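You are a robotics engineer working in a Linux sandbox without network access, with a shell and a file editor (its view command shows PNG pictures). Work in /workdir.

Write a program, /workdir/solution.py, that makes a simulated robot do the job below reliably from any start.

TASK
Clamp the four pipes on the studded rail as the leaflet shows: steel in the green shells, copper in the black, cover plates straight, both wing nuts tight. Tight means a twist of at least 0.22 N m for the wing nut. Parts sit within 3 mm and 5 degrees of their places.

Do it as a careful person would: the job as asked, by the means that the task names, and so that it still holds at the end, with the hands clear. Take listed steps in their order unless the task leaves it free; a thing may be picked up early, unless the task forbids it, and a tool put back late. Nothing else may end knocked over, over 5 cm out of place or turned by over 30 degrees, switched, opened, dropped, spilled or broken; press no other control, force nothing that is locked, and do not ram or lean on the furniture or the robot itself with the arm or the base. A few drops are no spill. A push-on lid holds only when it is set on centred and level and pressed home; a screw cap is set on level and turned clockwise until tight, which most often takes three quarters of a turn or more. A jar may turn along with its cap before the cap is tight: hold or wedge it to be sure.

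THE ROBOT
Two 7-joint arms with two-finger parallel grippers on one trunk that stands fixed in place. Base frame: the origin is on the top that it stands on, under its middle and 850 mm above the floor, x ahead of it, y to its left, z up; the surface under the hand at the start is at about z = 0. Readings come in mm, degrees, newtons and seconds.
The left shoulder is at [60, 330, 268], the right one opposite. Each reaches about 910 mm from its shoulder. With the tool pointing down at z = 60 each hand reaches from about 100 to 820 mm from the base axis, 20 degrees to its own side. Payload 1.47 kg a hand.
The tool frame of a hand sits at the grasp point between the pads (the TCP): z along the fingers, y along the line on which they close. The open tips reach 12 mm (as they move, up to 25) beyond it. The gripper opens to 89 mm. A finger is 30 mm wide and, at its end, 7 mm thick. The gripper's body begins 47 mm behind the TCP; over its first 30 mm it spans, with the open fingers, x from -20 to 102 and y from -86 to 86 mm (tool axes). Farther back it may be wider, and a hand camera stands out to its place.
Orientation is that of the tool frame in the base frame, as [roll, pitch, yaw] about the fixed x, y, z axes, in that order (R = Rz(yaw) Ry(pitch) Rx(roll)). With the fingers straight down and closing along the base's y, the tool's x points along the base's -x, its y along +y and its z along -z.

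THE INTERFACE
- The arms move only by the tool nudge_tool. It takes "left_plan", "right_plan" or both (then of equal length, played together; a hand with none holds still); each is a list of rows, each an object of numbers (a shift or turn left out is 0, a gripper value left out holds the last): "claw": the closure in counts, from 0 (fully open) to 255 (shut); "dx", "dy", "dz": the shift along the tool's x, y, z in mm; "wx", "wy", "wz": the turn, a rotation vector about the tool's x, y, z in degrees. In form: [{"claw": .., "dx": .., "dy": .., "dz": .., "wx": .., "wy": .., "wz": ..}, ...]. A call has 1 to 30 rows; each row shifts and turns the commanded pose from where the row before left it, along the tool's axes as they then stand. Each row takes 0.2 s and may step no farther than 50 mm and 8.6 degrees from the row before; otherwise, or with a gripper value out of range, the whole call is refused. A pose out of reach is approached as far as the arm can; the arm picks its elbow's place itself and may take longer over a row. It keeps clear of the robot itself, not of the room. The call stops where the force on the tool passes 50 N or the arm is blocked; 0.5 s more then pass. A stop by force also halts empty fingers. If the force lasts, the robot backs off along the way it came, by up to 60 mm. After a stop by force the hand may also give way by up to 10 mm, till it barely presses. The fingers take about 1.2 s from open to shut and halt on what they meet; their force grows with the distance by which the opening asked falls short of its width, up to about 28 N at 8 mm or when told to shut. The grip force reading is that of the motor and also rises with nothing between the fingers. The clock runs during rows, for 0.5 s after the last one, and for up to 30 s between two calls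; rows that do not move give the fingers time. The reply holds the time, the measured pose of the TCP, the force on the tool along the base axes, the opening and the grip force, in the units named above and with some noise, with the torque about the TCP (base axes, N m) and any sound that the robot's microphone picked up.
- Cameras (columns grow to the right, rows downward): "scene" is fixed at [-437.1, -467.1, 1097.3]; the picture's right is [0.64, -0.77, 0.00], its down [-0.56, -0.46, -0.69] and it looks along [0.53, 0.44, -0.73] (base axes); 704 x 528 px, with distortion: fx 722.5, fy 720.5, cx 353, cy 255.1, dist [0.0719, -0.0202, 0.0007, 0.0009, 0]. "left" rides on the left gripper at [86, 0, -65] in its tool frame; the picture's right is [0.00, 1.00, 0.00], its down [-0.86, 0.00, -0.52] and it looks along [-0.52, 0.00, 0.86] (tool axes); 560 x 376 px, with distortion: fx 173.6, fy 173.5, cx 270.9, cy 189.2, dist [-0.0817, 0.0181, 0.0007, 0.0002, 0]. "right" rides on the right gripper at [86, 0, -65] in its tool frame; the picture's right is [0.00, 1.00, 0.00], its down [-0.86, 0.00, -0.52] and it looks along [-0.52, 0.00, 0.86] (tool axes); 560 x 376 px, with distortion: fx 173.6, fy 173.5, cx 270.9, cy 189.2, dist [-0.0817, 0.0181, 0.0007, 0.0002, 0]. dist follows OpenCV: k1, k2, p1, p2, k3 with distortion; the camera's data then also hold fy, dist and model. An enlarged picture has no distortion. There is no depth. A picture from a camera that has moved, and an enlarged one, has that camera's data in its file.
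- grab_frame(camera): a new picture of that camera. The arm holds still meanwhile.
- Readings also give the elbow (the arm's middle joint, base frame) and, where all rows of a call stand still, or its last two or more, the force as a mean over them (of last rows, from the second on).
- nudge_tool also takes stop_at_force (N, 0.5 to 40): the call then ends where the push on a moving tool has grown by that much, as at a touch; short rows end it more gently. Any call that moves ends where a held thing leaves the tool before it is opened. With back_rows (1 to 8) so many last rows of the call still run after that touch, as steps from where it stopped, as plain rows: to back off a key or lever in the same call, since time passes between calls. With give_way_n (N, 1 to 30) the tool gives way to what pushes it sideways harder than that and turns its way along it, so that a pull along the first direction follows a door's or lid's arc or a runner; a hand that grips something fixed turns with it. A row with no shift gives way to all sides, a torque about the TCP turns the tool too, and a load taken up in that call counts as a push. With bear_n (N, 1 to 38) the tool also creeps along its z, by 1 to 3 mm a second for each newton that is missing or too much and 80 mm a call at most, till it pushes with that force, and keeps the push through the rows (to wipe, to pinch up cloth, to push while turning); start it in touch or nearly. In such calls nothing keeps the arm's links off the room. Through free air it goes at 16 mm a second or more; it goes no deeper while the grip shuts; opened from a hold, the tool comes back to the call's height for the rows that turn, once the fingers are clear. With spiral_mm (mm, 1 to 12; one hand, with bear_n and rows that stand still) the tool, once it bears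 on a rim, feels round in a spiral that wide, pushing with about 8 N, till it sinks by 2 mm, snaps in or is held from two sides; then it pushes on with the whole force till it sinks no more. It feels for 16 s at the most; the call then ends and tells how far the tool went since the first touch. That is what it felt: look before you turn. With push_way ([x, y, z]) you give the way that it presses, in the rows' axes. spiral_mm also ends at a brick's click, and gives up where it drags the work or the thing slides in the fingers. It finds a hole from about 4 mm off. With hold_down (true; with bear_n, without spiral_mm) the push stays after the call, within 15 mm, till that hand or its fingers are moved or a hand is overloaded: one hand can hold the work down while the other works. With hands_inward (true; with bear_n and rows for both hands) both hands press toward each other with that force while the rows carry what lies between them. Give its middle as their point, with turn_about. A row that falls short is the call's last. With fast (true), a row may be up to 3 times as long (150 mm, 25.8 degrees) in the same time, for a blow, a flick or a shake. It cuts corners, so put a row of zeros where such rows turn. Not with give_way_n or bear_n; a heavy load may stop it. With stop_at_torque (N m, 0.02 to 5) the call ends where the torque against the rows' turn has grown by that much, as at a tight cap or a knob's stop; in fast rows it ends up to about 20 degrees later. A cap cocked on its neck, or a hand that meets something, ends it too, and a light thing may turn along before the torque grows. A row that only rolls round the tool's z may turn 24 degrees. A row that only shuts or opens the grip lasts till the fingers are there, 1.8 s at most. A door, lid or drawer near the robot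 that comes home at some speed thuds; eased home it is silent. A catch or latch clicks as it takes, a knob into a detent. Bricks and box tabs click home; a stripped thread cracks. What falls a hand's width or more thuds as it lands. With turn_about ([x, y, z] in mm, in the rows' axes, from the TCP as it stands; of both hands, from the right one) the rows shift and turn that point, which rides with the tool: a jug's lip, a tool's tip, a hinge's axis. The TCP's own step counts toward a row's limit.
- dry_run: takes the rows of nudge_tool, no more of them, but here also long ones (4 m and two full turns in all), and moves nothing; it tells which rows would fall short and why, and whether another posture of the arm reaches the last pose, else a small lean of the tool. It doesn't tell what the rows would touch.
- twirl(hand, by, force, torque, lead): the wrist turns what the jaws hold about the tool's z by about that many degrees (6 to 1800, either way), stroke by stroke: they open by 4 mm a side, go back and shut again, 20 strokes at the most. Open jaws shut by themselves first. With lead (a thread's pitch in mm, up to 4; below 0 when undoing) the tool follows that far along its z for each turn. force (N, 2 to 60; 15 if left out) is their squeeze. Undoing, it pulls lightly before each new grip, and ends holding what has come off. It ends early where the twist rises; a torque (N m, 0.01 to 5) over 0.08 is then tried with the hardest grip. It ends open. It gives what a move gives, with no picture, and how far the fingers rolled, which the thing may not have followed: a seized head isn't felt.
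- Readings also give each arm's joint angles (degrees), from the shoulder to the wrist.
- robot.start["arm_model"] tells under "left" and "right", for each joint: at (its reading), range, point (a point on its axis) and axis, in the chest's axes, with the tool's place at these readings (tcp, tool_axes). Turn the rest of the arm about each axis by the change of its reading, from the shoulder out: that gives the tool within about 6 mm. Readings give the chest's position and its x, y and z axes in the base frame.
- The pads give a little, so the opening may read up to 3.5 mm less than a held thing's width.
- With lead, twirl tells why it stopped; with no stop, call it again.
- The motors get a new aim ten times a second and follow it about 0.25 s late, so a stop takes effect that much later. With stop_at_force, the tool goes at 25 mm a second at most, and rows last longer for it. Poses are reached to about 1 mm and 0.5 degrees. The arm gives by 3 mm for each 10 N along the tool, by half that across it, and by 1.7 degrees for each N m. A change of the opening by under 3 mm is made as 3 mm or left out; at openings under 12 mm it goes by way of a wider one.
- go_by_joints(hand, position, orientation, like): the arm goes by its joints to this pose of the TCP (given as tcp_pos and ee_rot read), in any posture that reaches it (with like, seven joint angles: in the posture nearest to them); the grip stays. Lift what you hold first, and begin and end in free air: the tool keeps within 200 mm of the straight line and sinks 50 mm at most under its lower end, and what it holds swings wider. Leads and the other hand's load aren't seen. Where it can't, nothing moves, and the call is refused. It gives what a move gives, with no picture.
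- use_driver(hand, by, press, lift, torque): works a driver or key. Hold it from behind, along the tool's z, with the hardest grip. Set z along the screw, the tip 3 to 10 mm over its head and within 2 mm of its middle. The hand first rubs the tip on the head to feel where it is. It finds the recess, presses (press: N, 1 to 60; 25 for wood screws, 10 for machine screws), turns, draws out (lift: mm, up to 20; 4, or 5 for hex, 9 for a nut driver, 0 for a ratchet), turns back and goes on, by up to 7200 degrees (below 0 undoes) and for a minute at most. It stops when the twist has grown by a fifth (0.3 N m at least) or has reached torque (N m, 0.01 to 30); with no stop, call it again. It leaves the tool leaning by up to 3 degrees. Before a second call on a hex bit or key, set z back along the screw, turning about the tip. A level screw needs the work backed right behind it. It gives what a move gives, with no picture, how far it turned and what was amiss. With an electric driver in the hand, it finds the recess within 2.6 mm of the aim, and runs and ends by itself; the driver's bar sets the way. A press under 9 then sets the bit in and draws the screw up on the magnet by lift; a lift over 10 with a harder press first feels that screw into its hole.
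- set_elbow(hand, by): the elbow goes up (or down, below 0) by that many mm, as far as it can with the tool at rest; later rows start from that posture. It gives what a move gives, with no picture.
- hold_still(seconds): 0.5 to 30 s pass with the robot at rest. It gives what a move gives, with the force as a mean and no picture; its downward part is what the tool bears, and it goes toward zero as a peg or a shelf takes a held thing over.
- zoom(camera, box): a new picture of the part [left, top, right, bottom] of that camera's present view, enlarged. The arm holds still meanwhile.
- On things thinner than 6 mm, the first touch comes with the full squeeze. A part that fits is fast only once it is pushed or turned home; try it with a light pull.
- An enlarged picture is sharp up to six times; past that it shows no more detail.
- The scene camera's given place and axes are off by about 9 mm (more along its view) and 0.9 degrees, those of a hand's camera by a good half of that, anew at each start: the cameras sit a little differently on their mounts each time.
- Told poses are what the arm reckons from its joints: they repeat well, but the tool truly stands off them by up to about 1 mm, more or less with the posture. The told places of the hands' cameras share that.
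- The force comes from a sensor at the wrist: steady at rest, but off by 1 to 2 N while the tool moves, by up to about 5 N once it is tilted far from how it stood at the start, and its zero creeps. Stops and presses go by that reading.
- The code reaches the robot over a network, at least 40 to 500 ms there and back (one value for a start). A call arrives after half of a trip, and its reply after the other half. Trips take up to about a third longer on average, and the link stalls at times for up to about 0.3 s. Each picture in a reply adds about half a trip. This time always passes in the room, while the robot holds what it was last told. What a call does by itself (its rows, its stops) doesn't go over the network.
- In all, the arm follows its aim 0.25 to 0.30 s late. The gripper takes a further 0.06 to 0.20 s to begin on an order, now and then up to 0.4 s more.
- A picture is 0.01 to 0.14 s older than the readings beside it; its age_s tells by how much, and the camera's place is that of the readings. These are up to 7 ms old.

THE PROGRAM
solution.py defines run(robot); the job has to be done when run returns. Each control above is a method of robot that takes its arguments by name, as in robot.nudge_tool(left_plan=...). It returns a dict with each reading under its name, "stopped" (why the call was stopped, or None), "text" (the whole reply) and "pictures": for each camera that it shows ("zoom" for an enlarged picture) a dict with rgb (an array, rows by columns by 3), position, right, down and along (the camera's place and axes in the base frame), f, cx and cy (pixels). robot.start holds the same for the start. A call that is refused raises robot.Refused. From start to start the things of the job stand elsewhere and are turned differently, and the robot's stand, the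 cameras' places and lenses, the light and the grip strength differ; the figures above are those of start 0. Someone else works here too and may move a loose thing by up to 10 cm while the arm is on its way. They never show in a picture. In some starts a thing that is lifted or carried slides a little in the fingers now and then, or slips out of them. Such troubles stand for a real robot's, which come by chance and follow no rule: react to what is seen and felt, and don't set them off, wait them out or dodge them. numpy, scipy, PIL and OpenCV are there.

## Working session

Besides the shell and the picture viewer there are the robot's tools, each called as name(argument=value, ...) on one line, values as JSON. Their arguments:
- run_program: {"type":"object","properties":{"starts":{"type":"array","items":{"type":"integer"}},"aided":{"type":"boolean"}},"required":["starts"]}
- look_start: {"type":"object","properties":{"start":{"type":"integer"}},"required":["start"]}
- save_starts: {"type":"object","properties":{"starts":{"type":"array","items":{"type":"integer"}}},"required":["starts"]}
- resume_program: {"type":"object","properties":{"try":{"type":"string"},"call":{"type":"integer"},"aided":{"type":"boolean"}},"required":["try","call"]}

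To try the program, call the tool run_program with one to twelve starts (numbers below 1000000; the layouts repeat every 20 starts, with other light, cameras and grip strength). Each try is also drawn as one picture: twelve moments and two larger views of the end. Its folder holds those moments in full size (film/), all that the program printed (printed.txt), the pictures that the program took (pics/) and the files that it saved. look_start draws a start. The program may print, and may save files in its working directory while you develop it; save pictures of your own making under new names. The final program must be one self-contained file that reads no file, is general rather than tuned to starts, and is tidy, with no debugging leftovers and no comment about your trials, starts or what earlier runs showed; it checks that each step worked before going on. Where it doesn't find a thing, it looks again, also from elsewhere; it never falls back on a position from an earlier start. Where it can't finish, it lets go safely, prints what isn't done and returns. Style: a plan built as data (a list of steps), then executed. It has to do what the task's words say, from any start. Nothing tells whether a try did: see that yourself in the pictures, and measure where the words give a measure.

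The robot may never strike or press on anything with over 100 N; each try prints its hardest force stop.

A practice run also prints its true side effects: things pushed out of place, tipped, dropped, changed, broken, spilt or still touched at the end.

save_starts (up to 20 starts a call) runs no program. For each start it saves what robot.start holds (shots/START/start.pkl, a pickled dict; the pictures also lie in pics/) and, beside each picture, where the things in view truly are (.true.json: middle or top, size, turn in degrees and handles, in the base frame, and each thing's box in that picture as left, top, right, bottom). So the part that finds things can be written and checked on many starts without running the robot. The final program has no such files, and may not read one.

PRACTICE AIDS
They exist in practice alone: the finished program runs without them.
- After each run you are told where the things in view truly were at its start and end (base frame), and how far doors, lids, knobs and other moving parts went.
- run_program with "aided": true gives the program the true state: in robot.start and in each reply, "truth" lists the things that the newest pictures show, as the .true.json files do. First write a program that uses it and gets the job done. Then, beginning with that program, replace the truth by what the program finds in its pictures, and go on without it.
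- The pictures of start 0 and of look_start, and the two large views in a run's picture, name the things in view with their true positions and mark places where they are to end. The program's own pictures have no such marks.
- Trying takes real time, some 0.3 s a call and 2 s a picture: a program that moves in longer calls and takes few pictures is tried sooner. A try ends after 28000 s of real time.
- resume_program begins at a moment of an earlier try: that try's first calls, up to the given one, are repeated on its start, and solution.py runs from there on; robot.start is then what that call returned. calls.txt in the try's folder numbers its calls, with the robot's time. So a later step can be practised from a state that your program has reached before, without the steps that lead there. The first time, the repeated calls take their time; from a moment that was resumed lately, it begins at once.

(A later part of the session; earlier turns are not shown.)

```bash
cd /workdir && cp -r src bak/src_048 && cat src/a_head.py src/b_arm.py src/c_shapes.py
```

```text
"""Clamps four pipes on the studded rail, in the order of the leaflet.

The hand cameras find every part by fitting its shape to the picture. Each grip and
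each path is checked against a model of the bench before the arm moves, and each
placed part is measured before the next one is fetched. The job itself is PLAN, at
the end of the file. Lengths are in mm, angles in degrees, poses 4 x 4 matrices.
"""
import contextlib
import heapq
import itertools
from dataclasses import dataclass, field

import cv2
import numpy as np
from scipy.spatial.transform import Rotation


class Trouble(Exception):
    """A step did not go as it should."""


class Misfit(Trouble):
    """A part does not go on where the rail was last found."""


class Impasse(Trouble):
    """No part is known that could be taken for a step."""


class Refusal(Trouble):
    """The robot declined a call, and nothing moved."""


# ---------------------------------------------------------------- poses

def shift(x=0.0, y=0.0, z=0.0):
    pose = np.eye(4)
    pose[:3, 3] = x, y, z
    return pose


def twist(six):
    """The pose given by a shift and a rotation vector."""
    pose = shift(*six[:3])
    pose[:3, :3] = cv2.Rodrigues(np.radians(np.array(six[3:], float)))[0]
    return pose


def turn(x=0.0, y=0.0, z=0.0):
    return twist([0, 0, 0, x, y, z])


def untwist(pose):
    return np.r_[pose[:3, 3], Rotation.from_matrix(pose[:3, :3]).as_rotvec(degrees=True)]


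def inverse(pose):
    back = np.eye(4)
    back[:3, :3] = pose[:3, :3].T
    back[:3, 3] = -pose[:3, 3] @ pose[:3, :3]
    return back


def apply(pose, points):
    """Points carried by a pose, or by each of a stack of poses."""
    moved = np.asarray(points, float) @ np.swapaxes(pose[..., :3, :3], -1, -2)
    return moved + (pose[..., None, :3, 3] if pose.ndim > 2 else pose[:3, 3])


def apart(a, b):
    """The distance and the angle between two poses."""
    six = untwist(inverse(a) @ b)
    return np.linalg.norm(six[:3]), np.linalg.norm(six[3:])


def angle(a, b):
    return np.degrees(np.arccos(np.clip(np.dot(unit(a), unit(b)), -1, 1)))


def unit(vectors):
    vectors = np.asarray(vectors, float)
    return vectors / (np.linalg.norm(vectors, axis=-1, keepdims=True) + 1e-12)


def aligning(a, b):
    """The smallest turn that takes direction a to direction b."""
    return turn(*unit(np.cross(a, b)) * angle(a, b))


UP = np.array([0.0, 0.0, 1.0])
DOWN = turn(y=180)      # the tool pointing down, its camera toward -x
CAMERA = shift(86, 0, -65) @ turn(y=-31.24) @ turn(z=90)      # the hand camera in the tool's frame, as built
HOVER, LIFT = 65.0, 45.0        # how far the tool stands off before it takes a part, and how far it lifts it


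# ---------------------------------------------------------------- room and robot as solids

def box(low, high, frame=np.eye(4)):
    """A solid as its middle's pose and its half sizes."""
    low, high = np.array(low, float), np.array(high, float)
    return frame @ shift(*(low + high) / 2), np.abs(high - low) / 2


def moved(frame, boxes):
    return [(frame @ pose, half) for pose, half in boxes]


def distance_to_boxes(points, boxes):
    """Each point's distance from the nearest box, below 0 inside one."""
    flat = points.reshape(-1, 3).astype(np.float32)
    nearest = np.full(len(flat), 1e3, np.float32)
    for pose, half in boxes:
        back = inverse(pose).astype(np.float32)
        over = np.abs(back[:3, :3] @ flat.T + back[:3, 3:]) - half.astype(np.float32)[:, None]
        outside = np.sqrt((np.maximum(over, 0) ** 2).sum(0))
        nearest = np.minimum(nearest, outside + np.minimum(over.max(0), 0))
    return nearest.reshape(points.shape[:-1])


def distance_between_balls(a, a_radius, b, b_radius):
    """The least gap between two sets of balls, for each of a stack of postures."""
    square = (a ** 2).sum(-1)[..., :, None] + (b ** 2).sum(-1)[..., None, :] - 2 * a @ np.swapaxes(b, -1, -2)
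    return (np.sqrt(np.maximum(square, 0)) - a_radius[:, None] - b_radius).min((-1, -2))


def finger_reach(gap):
    """How far the finger tips stand beyond the tool point at this opening."""
    return np.sqrt(55.0 ** 2 - (gap / 2 - 9) ** 2) - 30.0


def gripper_balls(gap):
    """The gripper as balls (x, y, z, radius) in the tool frame; all but the fingers have a margin."""
    y, z = gap / 2, finger_reach(gap)
    side = [(x, y + 3.3, z - back, 3.4) for x in np.linspace(-12.6, 12.6, 5) for back in (3.4, 10, 18, 27, 36)]
    side += [(x, y + out, z, 0) for x in (-15.5, 15.5) for out in (0, 6.6)]
    side += [(0, y + 7.5, z - 14, 6.5), (0, y + 9, z - 25, 7), (0, y + 12, z - 35, 9),
             (9, y + 11, z - 46, 12), (-9, y + 11, z - 46, 12), (0, y + 19, z - 52, 13),
             (0, y + 26, z - 63, 19.5), (0, y / 2 + 37, z / 2 - 77, 19),
             (0, 14, -69, 23), (0, 30, -69, 23), (0, 22, -92, 32), (0, 12, -118, 40)]
    side += [(84, 6, -78, 14), (96, 6, -79, 15), (91, 6, -89, 14), (-44, 7, -89, 18), (-44, 7, -108, 18), (0, 42, -162, 14)]
    middle = [(0, 0, -69, 23), (0, 0, -150, 45), (70, 0, -95, 12), (55, 0, -106, 12), (40, 0, -117, 12)]
    return np.array(side + [(x, -y, z, r) for x, y, z, r in side] + middle)


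# The right arm, stretched upward, as (link, x, y, z, radius) from its shoulder; the left is its mirror image.
ARM_BALLS = np.array([
    (0, 0, 0, -240, 48), (0, 0, 0, -200, 48), (0, 0, 0, -160, 48), (0, 0, 0, -120, 48), (1, 0, 0, -70, 50),
    (1, 0, 0, 0, 54), (1, 0, 40, 0, 50), (2, 0, 90, 0, 50), (2, 0, 95, 60, 48), (2, 0, 55, 120, 48),
    (2, 0, 0, 170, 48), (3, 0, 0, 240, 50), (3, 52, -20, 293, 50), (4, 52, -85, 293, 46), (4, 15, -85, 340, 44),
    (4, -25, -20, 385, 48), (4, -25, 0, 440, 44), (5, -25, 0, 490, 42), (5, -25, -35, 550, 42),
    (5, -25, -72, 600, 40), (5, -25, -72, 635, 40), (6, -25, -10, 635, 42), (6, -101, 0, 605, 42),
    (6, -101, 0, 650, 42), (6, -101, 0, 700, 42)], float)
MAST_BALLS = np.array([(-10 - 0.33 * h, 0, 120 + h, 32 + 0.02 * h) for h in range(0, 560, 35)]
                      + [(-140, y, 790, 90) for y in (-50, 50)] + [(0, 0, 35, 58)], float)
ROBOT_FEET = [box((-110, -32, 92), (75, 32, 120)),
              *[box((-r, -r, 0), (r, r, top), shift(x, y) @ turn(z=yaw))
                for x, y, r, top in ((0, 0, 42, 90), (60, 330, 47, 12), (60, -330, 47, 12)) for yaw in (0, 30, 60)]]


class Chain:
    """An arm's kinematics, for many postures at once."""

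    def __init__(self, model, chest, mirrored):
        self.limits = np.array(model['range']) - [(0, 0), (0, 0), (0, 0), (-30, 2), (0, 0), (0, 0), (-6, 6)]
        self.points, self.axes = apply(chest, model['point']), unit(model['axis']) @ chest[:3, :3].T
        tool = shift(*model['tcp'])
        tool[:3, :3] = Rotation.from_matrix(np.transpose(model['tool_axes'])).as_matrix()
        upright = self.links(-np.array([model['at']]))[0]
        self.points = np.array([apply(link, point) for link, point in zip(upright, self.points)])
        self.axes = np.array([link[:3, :3] @ axis for link, axis in zip(upright, self.axes)])
        self.tool_at_zero = upright[7] @ chest @ tool
        self.ball_link, self.ball_radius = ARM_BALLS[:, 0].astype(int), ARM_BALLS[:, 4]
        self.ball_centre = self.points[0] + ARM_BALLS[:, 1:4] * (1, -1 if mirrored else 1, 1)

    def links(self, joints):
        poses = np.tile(np.eye(4), (len(joints), 8, 1, 1))
        for i, (axis, point) in enumerate(zip(self.axes, self.points)):
            cross, angles = np.cross(np.eye(3), axis), np.radians(joints[:, i])[:, None, None]
            step = poses[:, i + 1]
            step[:, :3, :3] += np.sin(angles) * cross + (1 - np.cos(angles)) * (cross @ cross)
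            step[:, :3, 3] = point - step[:, :3, :3] @ point
            poses[:, i + 1] = poses[:, i] @ step
        return poses

    def tool(self, joints):
        return self.links(np.array([joints], float))[0, 7] @ self.tool_at_zero

    def balls(self, joints):
        """The arm's ball centres and the tool's poses."""
        links = self.links(joints)
        own = links[:, self.ball_link]
        return (own[..., :3, :3] @ self.ball_centre[..., None])[..., 0] + own[..., :3, 3], links[:, 7] @ self.tool_at_zero

    def solve(self, goal, seeds, rounds=30):
        """From each seed, the nearby posture that puts the tool at the goal, and whether there is one."""
        joints = np.array(seeds, float)
        for _ in range(rounds):
            links = self.links(joints)
            tool = links[:, 7] @ self.tool_at_zero
            spin = Rotation.from_matrix(goal[:3, :3] @ np.swapaxes(tool[:, :3, :3], 1, 2)).as_rotvec()
            error = np.c_[(goal[:3, 3] - tool[:, :3, 3]) / 300, spin]
            size = np.linalg.norm(error, axis=1)
            if size.max() < 1e-4:
                break
            axes = (links[:, :7, :3, :3] @ self.axes[..., None])[..., 0]
            points = (links[:, :7, :3, :3] @ self.points[..., None])[..., 0] + links[:, :7, :3, 3]
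            slopes = np.concatenate([np.cross(axes, tool[:, None, :3, 3] - points) / 300, axes], 2)
            damped = np.swapaxes(slopes, 1, 2) @ slopes + (1e-5 + 0.05 * size ** 2)[:, None, None] * np.eye(6)
            joints += np.degrees(slopes @ np.linalg.solve(damped, error[..., None]))[..., 0]
        middle = self.limits.mean(1)
        return (joints - middle + 180) % 360 - 180 + middle, size < 1e-3

    def slack(self, joints):
        """How far the joint nearest to its end is from it."""
        return np.minimum(joints - self.limits[:, 0], self.limits[:, 1] - joints).min(-1)


# ---------------------------------------------------------------- shapes

def arc(x, y, radius, first=0, last=360, count=25):
    angles = np.radians(np.linspace(first, last, count))[:count - (last - first == 360)]
    return list(np.c_[x + radius * np.cos(angles), y + radius * np.sin(angles)])


def rectangle(x0, y0, x1, y1):
    return [(x0, y0), (x1, y0), (x1, y1), (x0, y1)]


class Prism:
    """An outline drawn out along its frame's z, from low to high."""
    CELL = 0.25

    def __init__(self, outline, low, high, frame=np.eye(4)):
        outline = np.array(outline, float)
        if cv2.contourArea(outline.astype(np.float32), True) < 0:
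            outline = outline[::-1]
        self.low, self.high, self.frame = low, high, frame
        self.rings = [apply(frame, np.c_[outline, np.full(len(outline), z)]) for z in (low, high)]
        self.origin = outline.min(0) - 1
        self.mask = np.zeros(((np.ptp(outline, axis=0) + 2) / self.CELL).astype(int)[::-1], np.uint8)
        cv2.fillPoly(self.mask, [np.round((outline - self.origin) / self.CELL).astype(np.int32)], 1)

    def holds(self, points):
        local = apply(inverse(self.frame), points.reshape(-1, 3))
        cell = np.clip((local[:, :2] - self.origin) / self.CELL + 0.5, 0, np.array(self.mask.shape[::-1]) - 1).astype(int)
        within = (self.mask[cell[:, 1], cell[:, 0]] > 0) & (local[:, 2] > self.low) & (local[:, 2] < self.high)
        return within.reshape(points.shape[:-1])

    def edges(self):
        """Each edge as its ends, the normals of the two faces that meet there, and whether it is sharp."""
        (lower, upper), axis = self.rings, self.frame[:3, 2]
        sides = unit(np.cross(np.roll(lower, -1, 0) - lower, axis))
        for i, side in enumerate(sides):
            following = (i + 1) % len(sides)
            yield lower[i], lower[following], side, -axis, True
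            yield upper[i], upper[following], side, axis, True
            yield lower[i], upper[i], side, sides[i - 1], angle(side, sides[i - 1]) > 50


class Shape:
    """Prisms put together, and further edges on them."""

    def __init__(self, prisms, edges=(), spacing=1.5):
        self.prisms, self.spacing = prisms, spacing
        samples = []
        for a, b, first, second, sharp in [edge for prism in prisms for edge in prism.edges()] + list(edges):
            count = max(1, round(np.linalg.norm(b - a) / spacing))
            samples += [np.r_[a + (b - a) * (i + 0.5) / count, unit(b - a), first, second, sharp] for i in range(count)]
        samples = np.array(samples, float)
        samples = samples[~self.holds(samples[:, :3] + 0.5 * unit(samples[:, 6:9] + samples[:, 9:12]))]
        self.points, self.ways, self.first, self.second = np.split(samples[:, :12], 4, 1)
        self.sharp = samples[:, 12] > 0
        self.corners = np.vstack([ring for prism in prisms for ring in prism.rings] or [self.points])
        self.half = np.abs(self.corners).max(0)
        scatter = np.random.default_rng(0).uniform(-self.half, self.half, (300, 3))
        self.filling = scatter[self.holds(scatter)]

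    def holds(self, points):
        return np.any([np.zeros(points.shape[:-1], bool)] + [prism.holds(points) for prism in self.prisms], 0)


def mark(outline, z, facing, closed=True):
    """The edges of an outline on a level face that looks up (1) or down (-1)."""
    line = np.array([(x, y, z) for x, y in outline + outline[:closed]], float)
    return [(a, b, facing * UP, facing * UP, True) for a, b in zip(line, line[1:])]


def bore(radius, half_depth, middle=0.0):
    """The two mouths of a hole along z."""
    return [edge for side in (1, -1) for edge in mark(arc(0, 0, radius, count=17), middle + side * half_depth, side)]


UPRIGHT = turn(x=90)    # the frame of an outline in x and z


def shell_shape(length, height, groove_x, groove_radius):
    top = height / 2
    rim = np.degrees(np.arcsin(0.5 / groove_radius))
    grooves = [p for x in (groove_x, -groove_x) for p in arc(x, top + 0.5, groove_radius, -rim, rim - 180, 13)]
    outline = [(-length / 2, top), (-length / 2, -top), (length / 2, -top), (length / 2, top)] + grooves
    return Shape([Prism(outline, -15, 15, UPRIGHT)], bore(5.2, top))


def nut_shape():
    wing = np.array([(7.3, 1.3), (12, 2.6), (19.5, 10.3), (20.4, 12.8), (19.8, 17.5), (18.5, 20), (16, 20.9),
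                     (12.2, 20), (11, 18.8), (7.3, 10.5)]) - (0, 10.45)
    return Shape([Prism(arc(0, 0, 8), -10.45, 0.05)] + [Prism(wing * (side, 1), -1.9, 1.9, UPRIGHT) for side in (1, -1)],
                 bore(4.1, 5.25, -5.2), spacing=1.0)


# ---------------------------------------------------------------- parts and the ways to hold them

@dataclass(eq=False)
class Grip:
    pose: np.ndarray        # the tool in the part's frame
    width: float
    cost: float
    final: bool             # whether the part may be mounted in this grip
    up: np.ndarray = None   # for a grip that suits only one way of lying, the part's upward direction then


def list_grips(shape, axis, width, headings, offsets, depths, final=True, middle=0.0, risk=0.0):
    """The grips that close along one of the shape's axes, without meeting anything wider."""
    closing = np.eye(3)[axis]
    others = np.delete(np.arange(3), axis)
    grid = middle * closing[None]
    for other in others:
        steps = np.arange(-shape.half[other] + 0.25, shape.half[other], 0.5 if shape.half[other] < 25 else 1.0)
        grid = (grid[:, None] + np.outer(steps, np.eye(3)[other])).reshape(-1, 3)
    faces = [grid[shape.holds(grid + side * closing * (width / 2 - 0.3))] for side in (1, -1)]
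    wider = grid[shape.holds(grid + closing * (width / 2 + 1)) | shape.holds(grid - closing * (width / 2 + 1))]
    for heading, offset, depth in itertools.product(headings, offsets, depths):
        along = twist([0, 0, 0, *closing * heading])[:3, :3] @ -np.eye(3)[others[1]]
        across = np.cross(closing, along)
        under = [face[np.abs(face @ across - offset) < 15] for face in faces]
        if min(map(len, under)) == 0:
            continue
        tip = max((face @ along).min() for face in under) + depth
        held = min((face[face @ along < tip] for face in under), key=len)
        if ((np.abs(wider @ across - offset) < 17) & (wider @ along < tip + 1)).any() or tip - (grid @ along).min() > 55:
            continue
        bite = np.minimum(tip - held @ along, 16 - np.abs(held @ across - offset))
        cost = 8 / min(bite.max(), 7.5) + 4 / (np.ptp(held @ across) + 4) + np.linalg.norm(held.mean(0)) / 20 + abs(offset) / 20
        cost += 0.3 * max(9 - bite.max(), 0) * final
        for side in (1, -1):
            pose = shift(*middle * closing + offset * across + (tip - finger_reach(width)) * along)
            pose[:3, :3] = np.transpose([side * across, side * closing, along])
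            yield Grip(pose, width, cost + risk + 0.4 * (width > 50) + (width > 75), final)


@dataclass(eq=False)
class Kind:
    name: str
    colour: str
    shape: Shape
    grips: list
    rests: list             # the turns in which it can lie
    twins: list             # the turns that leave it as it was
    count: int = 2
    homes: tuple = ()       # where the board has places for it
    cap_tint: tuple = ()    # for a pipe, the weights of red, green and blue that bring out its caps
    solids: list = None
    overreach: float = 0.0  # how far the fingers may reach below it, so that it is let go that much above its seat
    grain: float = 2.0      # the mesh of the coarse search
    trials: int = 5         # how many of its best matches are fitted closely
    least: float = 0.3      # the least quality of a true fit

    def __post_init__(self):
        half, self.is_pipe = self.shape.half, bool(self.cap_tint)
        self.yaw_step = 180 / np.ceil(0.9 * half[0] / self.grain)
        self.solids = self.solids or [box(-half, half)]
        radius = max(half.min(), 6.0)
        spans = np.maximum(half - radius, 0)
        places = [np.linspace(-span, span, int(np.ceil(1.5 * span / radius)) + 1) for span in spans]
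        self.balls = np.array([(*centre, radius * 1.2) for centre in itertools.product(*places)])


ALL_ROUND, HALF_TURN = range(0, 360, 15), [np.eye(4), turn(z=180)]


def shell_kind(colour, *sizes):
    shape = shell_shape(*sizes)
    grips = [grip for axis in range(3) for grip in list_grips(
        shape, axis, 2 * shape.half[axis], ALL_ROUND, (0, 10, -10, 22, -22), (5.2, 6.6, 9, 12, 17))]
    return Kind(colour + ' shell', colour, shape, grips, [np.eye(4), turn(x=180), turn(x=90), turn(y=90)], HALF_TURN, 4)


def shows_cap(grip):
    """Whether the camera sees a pipe's near end before the fingers go in."""
    eye = grip.pose @ shift(z=-HOVER) @ CAMERA
    return angle(eye[:3, 2], (110 * np.sign(grip.pose[0, 0]), 0, 0) - eye[:3, 3]) < 43


def pipe_kind(metal, diameter, slots, cap_tint):
    radius = diameter / 2
    shape = Shape([Prism(arc(0, 0, radius), -110, 110, turn(y=90))], spacing=2.5)
    grips = list(filter(shows_cap, list_grips(shape, 1, diameter, (0, 15, -15, 30, -30), (0, 15, -15, 30, -30), (8, 10))))
    half = np.array([110, radius * 0.95, radius * 0.35])
    return Kind(metal + ' pipe', metal, shape, grips, [np.eye(4)], HALF_TURN, homes=[(55, y, 20 + radius) for y in slots],
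                cap_tint=cap_tint, solids=[box(-half, half, turn(x=roll)) for roll in range(0, 180, 45)], least=0.2)


def plate_kind():
    shape = Shape([Prism(rectangle(-33, -15, 33, 15), -2.5, 2.5)], bore(4.5, 2.5))
    headings = [face + lean for face in (0, 180) for lean in (0, 10, -10, 20, -20)]
    grips = [grip for axis in (0, 1) for grip in list_grips(shape, axis, 2 * shape.half[axis], headings, (0, 10, -10), (3.7, 4.6, 9))]
    return Kind('cover plate', 'steel', shape, grips, [np.eye(4)], HALF_TURN + [turn(x=180), turn(y=180)],
                homes=[(155, -265, 23), (155, -330, 23)], overreach=5, least=0.4)


def wing_end_grips(shape):
    """Grips on the ends of a lying nut's wings, so deep that they also catch a wing that has sunk to the ground."""
    leans = (0, 23, 0.0), (0, 15, 0.2), (0, 7, 0.4), (15, 6, 4.0), (30, 2, 4.0), (45, 0, 4.0), (60, -2, 4.3)
    for tilt, twin, side, camera, (lean, beyond, cost) in itertools.product((90, 120), HALF_TURN, (0, 180), (90, -90), leans):
        nut = turn(x=tilt) @ twin
        ground = shift(0, apply(nut, (0, 0, 4))[1], apply(nut, shape.corners)[:, 2].min() + 0.7)
        corner = turn(z=side) @ shift(y=beyond) @ turn(x=-lean) @ shift(0, -15.5, finger_reach(40.8))
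        yield Grip(inverse(nut) @ ground @ corner @ turn(z=camera) @ DOWN, 40.8, cost, False, nut[2, :3])


def nut_kind():
    shape = nut_shape()
    grips = [*list_grips(shape, 1, 3.8, (0,), (0,), (9,)), *wing_end_grips(shape),
             *list_grips(shape, 1, 3.8, range(-60, 61, 15), (0, 10, -10), (6, 9), final=False),
             *list_grips(shape, 0, 40.8, ALL_ROUND, (0, 7, -7, 10, -10, 13, -13), (4.5, 6, 7.5), final=False, risk=3),
             *list_grips(shape, 2, 10.5, ALL_ROUND, (0, 8, -8, 12, -12), (3, 4.6), final=False, middle=-5.2),
             *list_grips(shape, 2, 20.9, ALL_ROUND, (0, 6, -6), (6, 8, 12), final=False, risk=4)]
    rests = [np.eye(4), turn(x=120)] + [turn(y=roll) @ turn(x=90) for roll in (0, 17, -17)]
    return Kind('wing nut', 'brass', shape, grips, rests, HALF_TURN, grain=1.2, trials=8,
                solids=[box((-8, -8, -10.5), (8, 8, 0)), box((-20.4, -2, -7), (20.4, 2, 10.5))])


GREEN, BLACK = shell_kind('green', 82, 18, 24, 12.7), shell_kind('black', 68, 14.5, 20, 9.2)
STEEL, COPPER = pipe_kind('steel', 25, (245, 301), (1.5, 0.5, -2)), pipe_kind('copper', 18, (354, 404), (2, -4, 2))
PLATE, NUT = plate_kind(), nut_kind()


@dataclass(eq=False)
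class Part:
    kind: Kind
    pose: np.ndarray
    placed: bool = False
    shunned: list = field(default_factory=list)     # the grips that have failed on it
    barred: list = field(default_factory=list)      # the ways in which a push has failed to move it

    def solids(self):
        return moved(self.pose, self.kind.solids)


# ---------------------------------------------------------------- the fixture, seen from the middle of the rail's foot

STUD_Y, STUD_TIP, BOARD_TOP, SEAT = 62.5, 196.0, 12.0, 116.0
TABLE = box((-1000, -2000, -100), (2000, 2000, 0))
BOARD = box((-105, -425, 0), (285, 417, BOARD_TOP))
BOARD_SHAPE = Shape([Prism(rectangle(-105, -425, 285, 417), 0, BOARD_TOP)], spacing=6)
BLOCKS = [box((130, y - 12, 0), (180, y + 12, 21)) for y in (-265, -330)]
RACK_BARS = [box((x - 9, 224, 0), (x + 9, 422, 20)) for x in (-12, 122)]
RACK_LIPS = [box((x - 6, y + side * (z - 19), 0), (x + 6, y + side * (z - 15), 30))
             for x in (-12, 122) for _, y, z in STEEL.homes + COPPER.homes for side in (1, -1)]
SUPPORTS = [BOARD, *BLOCKS, *RACK_BARS]
SPOTS = [(x, y, BOARD_TOP) for x, y in ((190, -340), (-20, -330), (-30, -150), (-110, 20), (72, 0), (55, 325), (-130, 200), (70, -500))]


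def rail_shape():
    """The rail's top, with its middle at the height of the seats."""
    studs = [Prism(arc(0, y, 4), 0, STUD_TIP - SEAT) for y in (-STUD_Y, STUD_Y)]
    plates = [Prism(rectangle(-42, y - 20, 42, y + 20), -3, 0) for y in (-STUD_Y, STUD_Y)]
    marks = mark(arc(0, 0, 9.5), -3, 1)
    for side in (1, -1):
        marks += mark([(-7, 40 * side), (-7, 27 * side), (7, 27 * side), (7, 40 * side)], -3, 1, closed=False)
        marks += mark([(-40, 100 * side), (40, 100 * side)], -3, 1, closed=False)
    return Shape(studs + plates, marks)


def finger_shape(gap):
    """The outer edges of the fingers' ends as the hand's camera sees them, in the tool's frame."""
    x, y, z = np.eye(3)
    edges = [((16, 6.63, -5), (16, 6.63, -28), x, y), ((16, 2.5, -3.35), (16, 6, -3.35), x, z),
             ((10, 0.4, -1.15), (-10, 0.4, -1.15), -y, z), ((-16.15, 0.4, -5), (-16.15, 0.4, -23), -y, -x),
             ((5.1, 13.5, -11), (5.1, 13.5, -28), x, y), ((5.1, 9.5, -9.5), (5.1, 12.5, -9.5), x, z)]
    tip = np.array([0.75, gap / 2, finger_reach(gap)])
    return Shape([], [((tip + a) * side, (tip + b) * side, first * side, second * side, False)
                      for a, b, first, second in edges for side in ((1, 1, 1), (1, -1, 1))], spacing=0.6)


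RAIL = rail_shape()
RAIL_SOLIDS = [box((-50, -100, 0), (50, 100, SEAT)), *[box((-4, y - 4, SEAT), (4, y + 4, STUD_TIP)) for y in (-STUD_Y, STUD_Y)],
               *[box((-30, y - 20, SEAT), (30, y + 20, 121)) for y in (-STUD_Y, STUD_Y)]]
FLAT_FIXTURE = [BOARD, *BLOCKS, *moved(shift(z=11), RACK_BARS)]
TALL_FIXTURE = [
    *[box((95, y - 7, 0), (285, y + 7, 66)) for y in (-196, 196)], box((95, -210, 62), (285, 210, 74)),
    box((0, -212, -14), (302, 212, 1), shift(96, 0, 73) @ turn(y=-60)), box((170, -140, 62), (275, 140, 280)),
    box((314, -900, 0), (450, 900, 101)), box((450, -1500, 0), (600, 1500, 1500)),
    box((-80, -900, 0), (90, -530, 25)), box((-150, -900, 0), (450, -605, 80)), box((-150, -900, 0), (450, -640, 260)),
    box((5, 523, 0), (50, 900, 30)), box((-150, 550, 0), (50, 900, 55)), box((-150, 575, 0), (85, 900, 70)),
    box((85, 640, 0), (450, 900, 260))]
LEAFLET_RIM = box((90, -215, 60), (100, 215, 76))       # edges that show this near to it are not to be trusted
UNSEEN = [box((150, -900, 0), (900, 900, 210)), box((440, -900, 0), (900, 900, 335))]      # kept clear of until the board is found
```

```bash
cd /workdir && cat src/d_hand.py src/e1_view.py
```

```text
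# ---------------------------------------------------------------- arms

GAPS, CLAWS = [0, 4, 7.9, 18.8, 30, 37, 54.1, 71.9, 88.8], [255, 245, 230, 200, 170, 150, 100, 50, 0]
WIDE_OPEN = GAPS[-1]
JOINT_WEIGHTS = np.array([1.0, 1.0, 0.8, 0.8, 0.6, 0.6, 0.35])
USUAL_POSTURE = np.array([0.0, -20.0, 0.0, 120.0, 0.0, 80.0, 0.0])
SCATTER = np.random.default_rng(0).normal(0, 1, (32, 7))
PARKED = np.array([56.0, -36.0, -50.0, 98.0, -27.0, 105.0, 0.0])
SELF_MARGIN = 26.0      # nearer to itself than this, the robot swerves or stalls
FIXED_BY_HABIT = np.array([0.2, 0.4, 0.4, 0.2, 0.5, 0.3, 0.0])


def between(a, b, count):
    """Poses on the straight way from a to b, without a itself."""
    six = untwist(inverse(a) @ b)
    return [a @ twist(six * (i + 1) / count) for i in range(count)]


def row(way=(0, 0, 0), spin=(0, 0, 0)):
    return dict(zip(('dx', 'dy', 'dz', 'wx', 'wy', 'wz'), map(float, (*way, *spin))))


class Cell:
    """The robot and what it knows of the bench."""

    def __init__(self, robot):
        self.robot, self.reading = robot, robot.start
        self.random = np.random.default_rng(0)
        self.board, self.rail, self.parts = None, None, []
        self.last_seen = {}     # for a kind, where one of its parts went missing
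        self.eyes = {}          # for a spot on the bench, from where it was last looked at
        self.hands = [Hand(self, side) for side in ('right', 'left')]

    def call(self, control, **arguments):
        try:
            reply = getattr(self.robot, control)(**arguments)
        except self.robot.Refused as refusal:
            raise Refusal(f'{control} was refused: {refusal}') from refusal
        if 'left_tcp_pos' in reply:
            self.reading = reply
        return reply

    def count(self, kind):
        return sum(part.kind is kind for part in self.parts)

    def lose(self, part):
        self.parts.remove(part)
        self.last_seen[part.kind] = np.r_[part.pose[:2, 3], BOARD_TOP]

    def screens(self, *without):
        """What may hide a part: the tall things on the bench, and the parts that are not carried."""
        if self.board is None:
            return ROBOT_FEET + UNSEEN
        absent = [*without, *(hand.load for hand in self.hands)]
        return (ROBOT_FEET + moved(self.board, TALL_FIXTURE) + moved(self.rail, RAIL_SOLIDS)
                + [solid for part in self.parts if part not in absent for solid in part.solids()])

    def solids(self, without=None):
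        """All that stands on the bench."""
        return [TABLE] + ([] if self.board is None else moved(self.board, FLAT_FIXTURE)) + self.screens(without)

    def robot_solids(self):
        """The mast and the arms up to their wrists, roughly."""
        balls = [np.c_[hand.chain.balls(hand.joints[None])[0][0], hand.chain.ball_radius][:-5] for hand in self.hands]
        return [(shift(*ball[:3]), np.full(3, 0.85 * ball[3])) for ball in np.vstack([*balls, MAST_BALLS])]

    def ground(self, points):
        """The height of what lies under each point."""
        local = apply(inverse(self.board), points)[..., :2]
        return np.max([(pose[2, 3] + half[2]) * (np.abs(local - pose[:2, 3]) < half[:2] - 2).all(-1) for pose, half in SUPPORTS], 0)


class Hand:
    """An arm with its gripper."""

    def __init__(self, cell, side):
        self.cell, self.side = cell, side
        start = cell.robot.start
        self.chain = Chain(start['arm_model'][side], shift(*start['chest position']), side == 'left')
        self.aim, self.camera = self.pose, CAMERA
        self.bias = np.eye(4)       # how this arm finds the rail, compared with the right one
        self.load, self.load_pose = None, None      # the part in the fingers, and its pose in the tool's frame
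        self.load_origin, self.load_seen = None, None       # where it was taken, and how it last showed; None once it has turned

    def read(self, name):
        return np.array(self.cell.reading[f'{self.side}_{name}'], float)

    @property
    def pose(self):
        pose = shift(*self.read('tcp_pos'))
        pose[:3, :3] = Rotation.from_euler('xyz', self.read('ee_rot'), degrees=True).as_matrix()
        return pose

    @property
    def joints(self):
        return self.read('joint angles')

    @property
    def gap(self):
        return float(self.read('finger_gap'))

    @property
    def other(self):
        return next(hand for hand in self.cell.hands if hand is not self)

    def body(self):
        """The gripper and its load as balls in the tool's frame."""
        balls = gripper_balls(self.gap)
        if self.load:
            carried = self.load.kind.balls
            balls = np.vstack([balls, np.c_[apply(self.load_pose, carried[:, :3]), carried[:, 3]]])
        return balls

    def balls(self, joints, body):
        """The arm and a body on its tool, for each posture, as centres and radii."""
        arm, tools = self.chain.balls(joints)
        return np.concatenate([arm, apply(tools, body[:, :3])], 1), np.r_[self.chain.ball_radius, body[:, 3]]

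    def room(self, joints, body, other_joints=PARKED, without=None):
        """For each posture, how much room the arm has from the bench, and from the mast, the other arm and itself."""
        centres, radii = self.balls(joints, body)
        its_centres, its_radii = self.other.balls(other_joints[None], self.other.body())
        link = np.r_[self.chain.ball_link, np.full(len(body), 7)]
        moving, far, near = link > 1, link > 4, link < 3
        robot = np.min([distance_between_balls(centres, radii, its_centres[0], its_radii),
                        distance_between_balls(centres[:, moving], radii[moving], MAST_BALLS[:, :3], MAST_BALLS[:, 3]),
                        distance_between_balls(centres[:, far], radii[far], centres[:, near], radii[near])], 0)
        bench = (distance_to_boxes(centres[:, moving], self.cell.solids(without)) - radii[moving]).min(1)
        return bench, robot - SELF_MARGIN

    def postures(self, poses, body, margin=0.0, like=None, without=None):
        """Costs and postures at the first pose from which the tool can go on through the others, best first."""
        like = self.joints if like is None else like
        seeds = np.vstack([like, PARKED, self.joints + 30 * SCATTER[:10], USUAL_POSTURE + 45 * SCATTER])
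        first, able = self.chain.solve(poses[0], seeds)
        first = joints = first[able & (self.chain.slack(first) > 8)]
        worst = np.full(len(first), 50.0)
        for pose in poses:
            if not len(first):
                return []
            following, able = self.chain.solve(pose, joints)
            bench, robot = self.room(following, body, without=without)
            ease = np.minimum(robot - margin / 2, 2 * self.chain.slack(following) - 16)
            able &= (np.abs(following - joints).max(1) < 60) & (ease > 0) & (bench > margin)
            first, joints, worst = first[able], following[able], np.minimum(worst, ease)[able]
        cost = (np.linalg.norm((first - like) * JOINT_WEIGHTS, axis=1) / 2 + 3000 / (worst + 8)
                + np.linalg.norm((first - USUAL_POSTURE) * FIXED_BY_HABIT, axis=1))
        found = []
        for i in np.argsort(cost):
            if all(np.abs(first[i] - joints).max() > 12 for _, joints in found):
                found.append((cost[i], first[i]))
        return found

    def route(self, goal, margin):
        """Postures that lead to the goal along free, straight ways in the joints; None if none is found."""
        body, nodes, known = self.body(), [self.joints, goal], {}
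        ends = np.minimum(np.min(self.room(np.array(nodes), body, self.other.joints), 0) - 1, margin)
        end_points = self.chain.balls(np.array(nodes))[1][:, :3, 3]

        def free(joints):
            away = np.linalg.norm(self.chain.balls(joints)[1][:, None, :3, 3] - end_points, axis=2)
            return np.min(self.room(joints, body, self.other.joints), 0) > np.minimum((ends + 0.15 * away).min(1), margin)

        def way_is_free(i, j):
            if (i, j) not in known:
                count = int(np.abs((nodes[i] - nodes[j]) * JOINT_WEIGHTS).max() / 1.5) + 3
                known[i, j] = known[j, i] = free(np.linspace(nodes[i], nodes[j], count)).all()
            return known[i, j]

        for spread in (None, 0, 50, 80, 120, 200):
            if spread is not None:
                extra = self.way_points(nodes[0], goal, spread)
                nodes += list(extra[free(extra)]) if len(extra) else []
            lengths = np.linalg.norm((np.array(nodes)[:, None] - np.array(nodes)) * JOINT_WEIGHTS, axis=2) + 15
            queue, reached = [(0.0, 0.0, [0])], set()
            while queue:
                _, length, path = heapq.heappop(queue)
                if path[-1] in reached or (len(path) > 1 and not way_is_free(*path[-2:])):
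                    continue
                if path[-1] == 1:
                    return [nodes[i] for i in path]
                reached.add(path[-1])
                for i in set(range(len(nodes))) - reached:
                    total = length + lengths[path[-1], i]
                    heapq.heappush(queue, (total + lengths[i, 1] * (i != 1), total, path + [i]))
        return None

    def way_points(self, start, goal, spread):
        """Postures between two others, with the tool raised, and scattered by so many mm."""
        found, random = [], self.cell.random
        for share, rise in itertools.product((0, 0, 0.33, 0.67, 1, 1), (20, 70, 160, 280)):
            seed = start + share * (goal - start) + random.normal(0, spread / 8, 7)
            joints, able = self.chain.solve(shift(*random.normal(0, spread, 2), rise) @ self.chain.tool(seed), [seed], 10)
            found += list(joints[able & (self.chain.slack(joints) > 8)])
        return np.unique(found, axis=0)

    def travel(self, poses, like=None):
        """Goes through free air to the first pose, in a posture that suits the others too."""
        self.other.park()
        self.go_to([joints for _, joints in self.postures(poses, gripper_balls(self.gap), like=like)[:4]])

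    def park(self):
        if np.abs(self.joints - PARKED).max() > 10:
            self.go_to([PARKED])

    def go_to(self, postures):
        """Takes up the first of these postures to which there is a free way."""
        for margin, joints in itertools.product((18.0, 6.0), postures):
            if way := self.route(joints, margin):
                for start, end in zip(way, way[1:]):
                    self.swing(start, end)
                return
        raise Trouble(f'the {self.side} arm finds no free way')

    def swing(self, start, end):
        """Goes straight in the joints, in stages that keep the tool near its own straight line and that the robot accepts."""
        points, goal = self.chain.balls(np.linspace(start, end, 9))[1][:, :3, 3], self.chain.tool(end)
        bulge = np.linalg.norm(points - np.linspace(points[0], points[-1], 9), axis=1).max()
        if bulge < 120 and points[:, 2].min() > points[[0, -1], 2].min() - 30:
            with contextlib.suppress(Refusal):
                angles = Rotation.from_matrix(goal[:3, :3]).as_euler('xyz', degrees=True)
                return self.arrive(self.move('go_by_joints', hand=self.side, position=goal[:3, 3].tolist(),
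                                             orientation=angles.tolist(), like=end.tolist()), goal)
        if np.abs(end - start).max() < 20:
            return self.glide(goal)
        self.swing(start, (start + end) / 2)
        self.swing((start + end) / 2, end)

    def move(self, control, **arguments):
        """Makes a move, tells why it stopped, if it did, and minds that the load is still held."""
        gap = self.gap
        stopped = self.cell.call(control, **arguments)['stopped']
        self.aim = self.pose
        if part := self.load:
            part.pose = self.pose @ self.load_pose
            if 'left the tool' in str(stopped) or self.gap < max(gap - 6, gap / 2):
                self.cell.call('hold_still', seconds=1.5)
                self.load_seen = None
                if self.gap > 1.5:
                    raise Trouble(f'the {part.kind.name} has turned in the fingers')
                self.load = None
                self.cell.lose(part)
                raise Trouble(f'the {part.kind.name} slipped out of the fingers')
        return stopped

    def arrive(self, stopped, goal):
        distance, degrees = apart(goal, self.pose)
        if stopped or distance > 4 or degrees > 3:
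            raise Trouble(f'the {self.side} arm did not get there: {stopped or "it fell short"}')
        self.aim = goal

    def nudge(self, rows, **options):
        return self.move('nudge_tool', **{f'{self.side}_plan': rows}, **options)

    def rows(self, goal, step):
        distance, degrees = apart(self.aim, goal)
        poses = [self.aim] + between(self.aim, goal, int(np.clip(max(distance / step, degrees / 7), 0, 29)) + 1)
        return [row(*np.split(untwist(inverse(a) @ b), 2)) for a, b in zip(poses, poses[1:])]

    def glide(self, goal, step=25.0):
        """Goes straight to a pose."""
        self.arrive(self.nudge(self.rows(goal, step)), goal)

    def approach(self, goal):
        """Goes straight to a pose that is near to things, ready to stop at a touch."""
        self.arrive(self.nudge(self.rows(goal, 5), stop_at_force=7), goal)

    def retreat(self, goal):
        """Goes straight toward a pose in free air, as far as the arm can."""
        self.nudge(self.rows(goal, 20))

    def feel(self, goal, force=4.0, step=4.0):
        """Goes slowly toward a pose, and tells whether a touch ended the way."""
        touched = bool(self.nudge(self.rows(goal, step), stop_at_force=force))
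        if not touched:
            self.aim = goal
        return touched

    def press(self, force, rows, way=-UP, **options):
        """Bears down, or another way, through these rows."""
        return self.nudge(rows, bear_n=force, push_way=(way @ self.aim[:3, :3]).tolist(), **options)

    def claw(self, closure):
        aim = self.aim
        if not self.nudge([{'claw': closure}]):
            self.aim = aim

    def open(self, gap):
        self.load = None
        if abs(gap - self.gap) > 2:
            self.claw(round(float(np.interp(gap, GAPS, CLAWS))))

    def shut(self):
        self.claw(255)


# ---------------------------------------------------------------- pictures

BINS = 8                # the directions into which edges are sorted


def blur(image, sigma):
    return cv2.GaussianBlur(image, (0, 0), sigma)


def sample(image, pixels):
    flat = pixels.reshape(1, -1, 2) if pixels.ndim == 2 else pixels
    values = cv2.remap(image, flat.astype(np.float32), None, cv2.INTER_LINEAR, borderMode=cv2.BORDER_REPLICATE)
    return values[0] if pixels.ndim == 2 else values


class View:
    """An enlarged picture from a hand's camera."""

    def __init__(self, picture, hand):
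        self.hand, self.tool, self.gap = hand, hand.pose, hand.gap
        self.rgb, self.focal, self.centre = picture['rgb'], picture['f'], np.array([picture['cx'], picture['cy']])
        self.size = np.array(self.rgb.shape[1::-1])
        self.smooth = blur(self.rgb.astype(np.float32), 1.0)
        self.tone = np.log(self.smooth + 30)
        self.cache = {}
        self.robot = self.fingers() + hand.cell.robot_solids()

    @property
    def camera(self):
        return self.tool @ self.hand.camera

    def pixels(self, points):
        """Where points of the camera's frame show."""
        return points[..., :2] / np.maximum(points[..., 2:], 1.0) * self.focal + self.centre

    def where(self, points):
        """Where points of the base frame show."""
        return self.pixels(apply(inverse(self.camera), points))

    def shows(self, pixels, border=2):
        return ((pixels > border) & (pixels < self.size - 1 - border)).all(-1)

    def point(self, pixel, height):
        """The point at this height that shows at a pixel."""
        ray = self.camera[:3, :3] @ np.r_[(pixel - self.centre) / self.focal, 1]
        return self.camera[:3, 3] + ray * (height - self.camera[2, 3]) / ray[2]

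    def scale(self, point):
        """Pixels for each mm at a point of the base frame."""
        return self.focal / max(apply(inverse(self.camera), point)[2], 1.0)

    def likeness(self, colour):
        """How much each pixel looks like a colour, from 0 to 1."""
        if colour not in self.cache:
            self.cache[colour] = colour_likeness(self.smooth, colour)
        return self.cache[colour]

    def edges(self):
        """For each direction, how clearly a sharp edge runs across it at each pixel, from 0 to 1."""
        if 'edges' not in self.cache:
            across, down = (cv2.Sobel(self.tone, cv2.CV_32F, *order) / 8 for order in ((1, 0), (0, 1)))
            xx, xy, yy = (blur((a * b).sum(2), 0.7) for a, b in ((across, across), (across, down), (down, down)))
            grain = np.sqrt(np.percentile(xx + yy, 30))
            maps = []
            for heading in np.arange(BINS) * np.pi / BINS:
                c, s = np.cos(heading), np.sin(heading)
                power = np.maximum(xx * c * c + 2 * xy * c * s + yy * s * s, 0).astype(np.float32)
                ridge = np.maximum(np.sqrt(power) - 0.8 * blur(np.sqrt(power), 3.5) - grain, 0)
                maps.append(np.minimum(ridge / 0.025, 1) * (power / (xx + yy + 1e-9)) ** 2)
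            self.cache['edges'] = np.array(maps, np.float32)
        return self.cache['edges']

    def fingers(self):
        """The fingers as solids."""
        y, z = self.gap / 2, finger_reach(self.gap)
        pieces = [((-16.5, y, -40), (16.5, y + 7, z)), ((-7, y, -40), (7, y + 14, z - 8)), ((-20, y - 2, -60), (22, y + 30, z - 36))]
        return [box(np.multiply(low, (1, side, 1)), np.multiply(high, (1, side, 1)), self.tool) for low, high in pieces for side in (1, -1)]


def colour_likeness(rgb, colour):
    red, green, blue = np.moveaxis(rgb, -1, 0) + 8
    light = rgb.mean(-1) + 8
    warmth = (red - blue) / (red + blue)
    if colour == 'green':
        likeness = ((green - np.maximum(red, blue)) / green - 0.06) / 0.12
    elif colour == 'black':
        likeness = np.minimum((0.75 - light / np.percentile(light, 70)) / 0.2, (0.24 - np.abs(warmth)) / 0.08)
        likeness = np.minimum(likeness, 1 - colour_likeness(rgb, 'green'))
    elif colour == 'brass':
        likeness = np.minimum((warmth - 0.1) / 0.1, (green / red - 0.6) / 0.1)
    elif colour == 'copper':
        likeness = np.minimum((warmth - 0.1) / 0.1, (0.75 - green / red) / 0.1)
    elif colour == 'wood':
        likeness = (warmth - 0.15) / 0.15
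    else:
        likeness = np.minimum((0.22 - np.abs(warmth)) / 0.1, 1 - colour_likeness(rgb, 'green'))
    return np.clip(likeness, 0, 1).astype(np.float32)


def hidden_by(solids, eye, points):
    """Which points one of the solids hides from the eye."""
    hidden = np.zeros(len(points), bool)
    for pose, half in solids:
        back = inverse(pose)
        start = apply(back, eye)
        ways = apply(back, points) - start + 1e-9
        first, second = (-half - start) / ways, (half - start) / ways
        enter, leave = np.minimum(first, second).max(1), np.maximum(first, second).min(1)
        hidden |= (enter < leave) & (leave > 0) & (enter < 1 - 1.5 / np.linalg.norm(ways, axis=1))
    return hidden


def in_the_way(views, solids, point, radius):
    """The solids that may hide something within a radius of a point."""
    return [(pose, half) for pose, half in solids
            if any(hidden_by([(pose, half + radius)], view.camera[:3, 3], point[None])[0] for view in views)]


def snap(hand, points, margin):
    """A view that holds these points of the base frame, with a margin round them."""
    lens = hand.cell.robot.start['pictures'][hand.side]
    size = np.array(lens['rgb'].shape[1::-1], float)
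    local = apply(inverse(hand.pose @ hand.camera), np.reshape(points, (-1, 3)))
    local = (local[:, None] + margin * np.array([(1, 0, 0), (-1, 0, 0), (0, 1, 0), (0, -1, 0)])).reshape(-1, 3)
    local[:, :2] = np.clip(local[:, :2] / np.maximum(local[:, 2:], 1), -1.7, 1.7)
    local[:, 2] = 1
    matrix = np.array([[lens['f'], 0, lens['cx']], [0, lens['fy'], lens['cy']], [0, 0, 1]])
    raw = cv2.projectPoints(local, np.zeros(3), np.zeros(3), matrix, np.array(lens['dist'], float))[0][:, 0]
    half = size / 2 * np.clip((np.ptp(raw, axis=0) / size).max(), 1 / 6, 0.9)
    middle = np.clip((raw.min(0) + raw.max(0)) / 2, half, size - half)
    frame = np.round(np.r_[middle - half, middle + half]).astype(int).tolist()
    return View(hand.cell.call('zoom', camera=hand.side, box=frame)['pictures']['zoom'], hand)


def sight_poses(hand, point, distance, slants, unlike, solids):
    """Tool poses from which the camera sees a point freely, with their costs, the nearest first."""
    options = []
    for yaw, bearing, slant in itertools.product(range(0, 360, 30), (0, 45, -45, 90, -90), slants):
        way = apply(turn(z=yaw + bearing) @ turn(y=-slant), UP)
        tool = turn(z=yaw) @ DOWN
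        tool[:3, 3] = point + distance * way - apply(tool, hand.camera[:3, 3])
        if unlike is None or angle(way, unlike - point) > 28:
            options.append((sum(apart(hand.pose, tool)) + 3 * (slant - slants[0]) ** 2 / 10 + abs(bearing), tool, way))
    costs, tools, ways = map(np.array, zip(*options))
    reaches = np.arange(45, distance, 15.0)
    hidden = np.maximum(30 * (1 - reaches / distance) - distance_to_boxes(point + reaches[:, None] * ways[:, None], solids), 0).max(1)
    costs += 30 * hidden
    free = finger_room(solids, tools, [hand.gap]) > 25
    return [(costs[i], tools[i]) for i in np.argsort(costs) if free[i]]


def go_to_see(cell, point, distance, slants, unlike=None, without=None):
    """Takes a camera to a clear sight of a point, from another side than `unlike`; returns its hand, or None."""
    for hand in cell.hands[::-1] if point[1] > 300 else cell.hands:
        for _, tool in sight_poses(hand, point, distance, slants, unlike, cell.solids(without))[:25]:
            if postures := hand.postures([tool], hand.body(), margin=24):
                with contextlib.suppress(Trouble):
                    hand.travel([tool], postures[0][1])
                    return hand
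    return None
```

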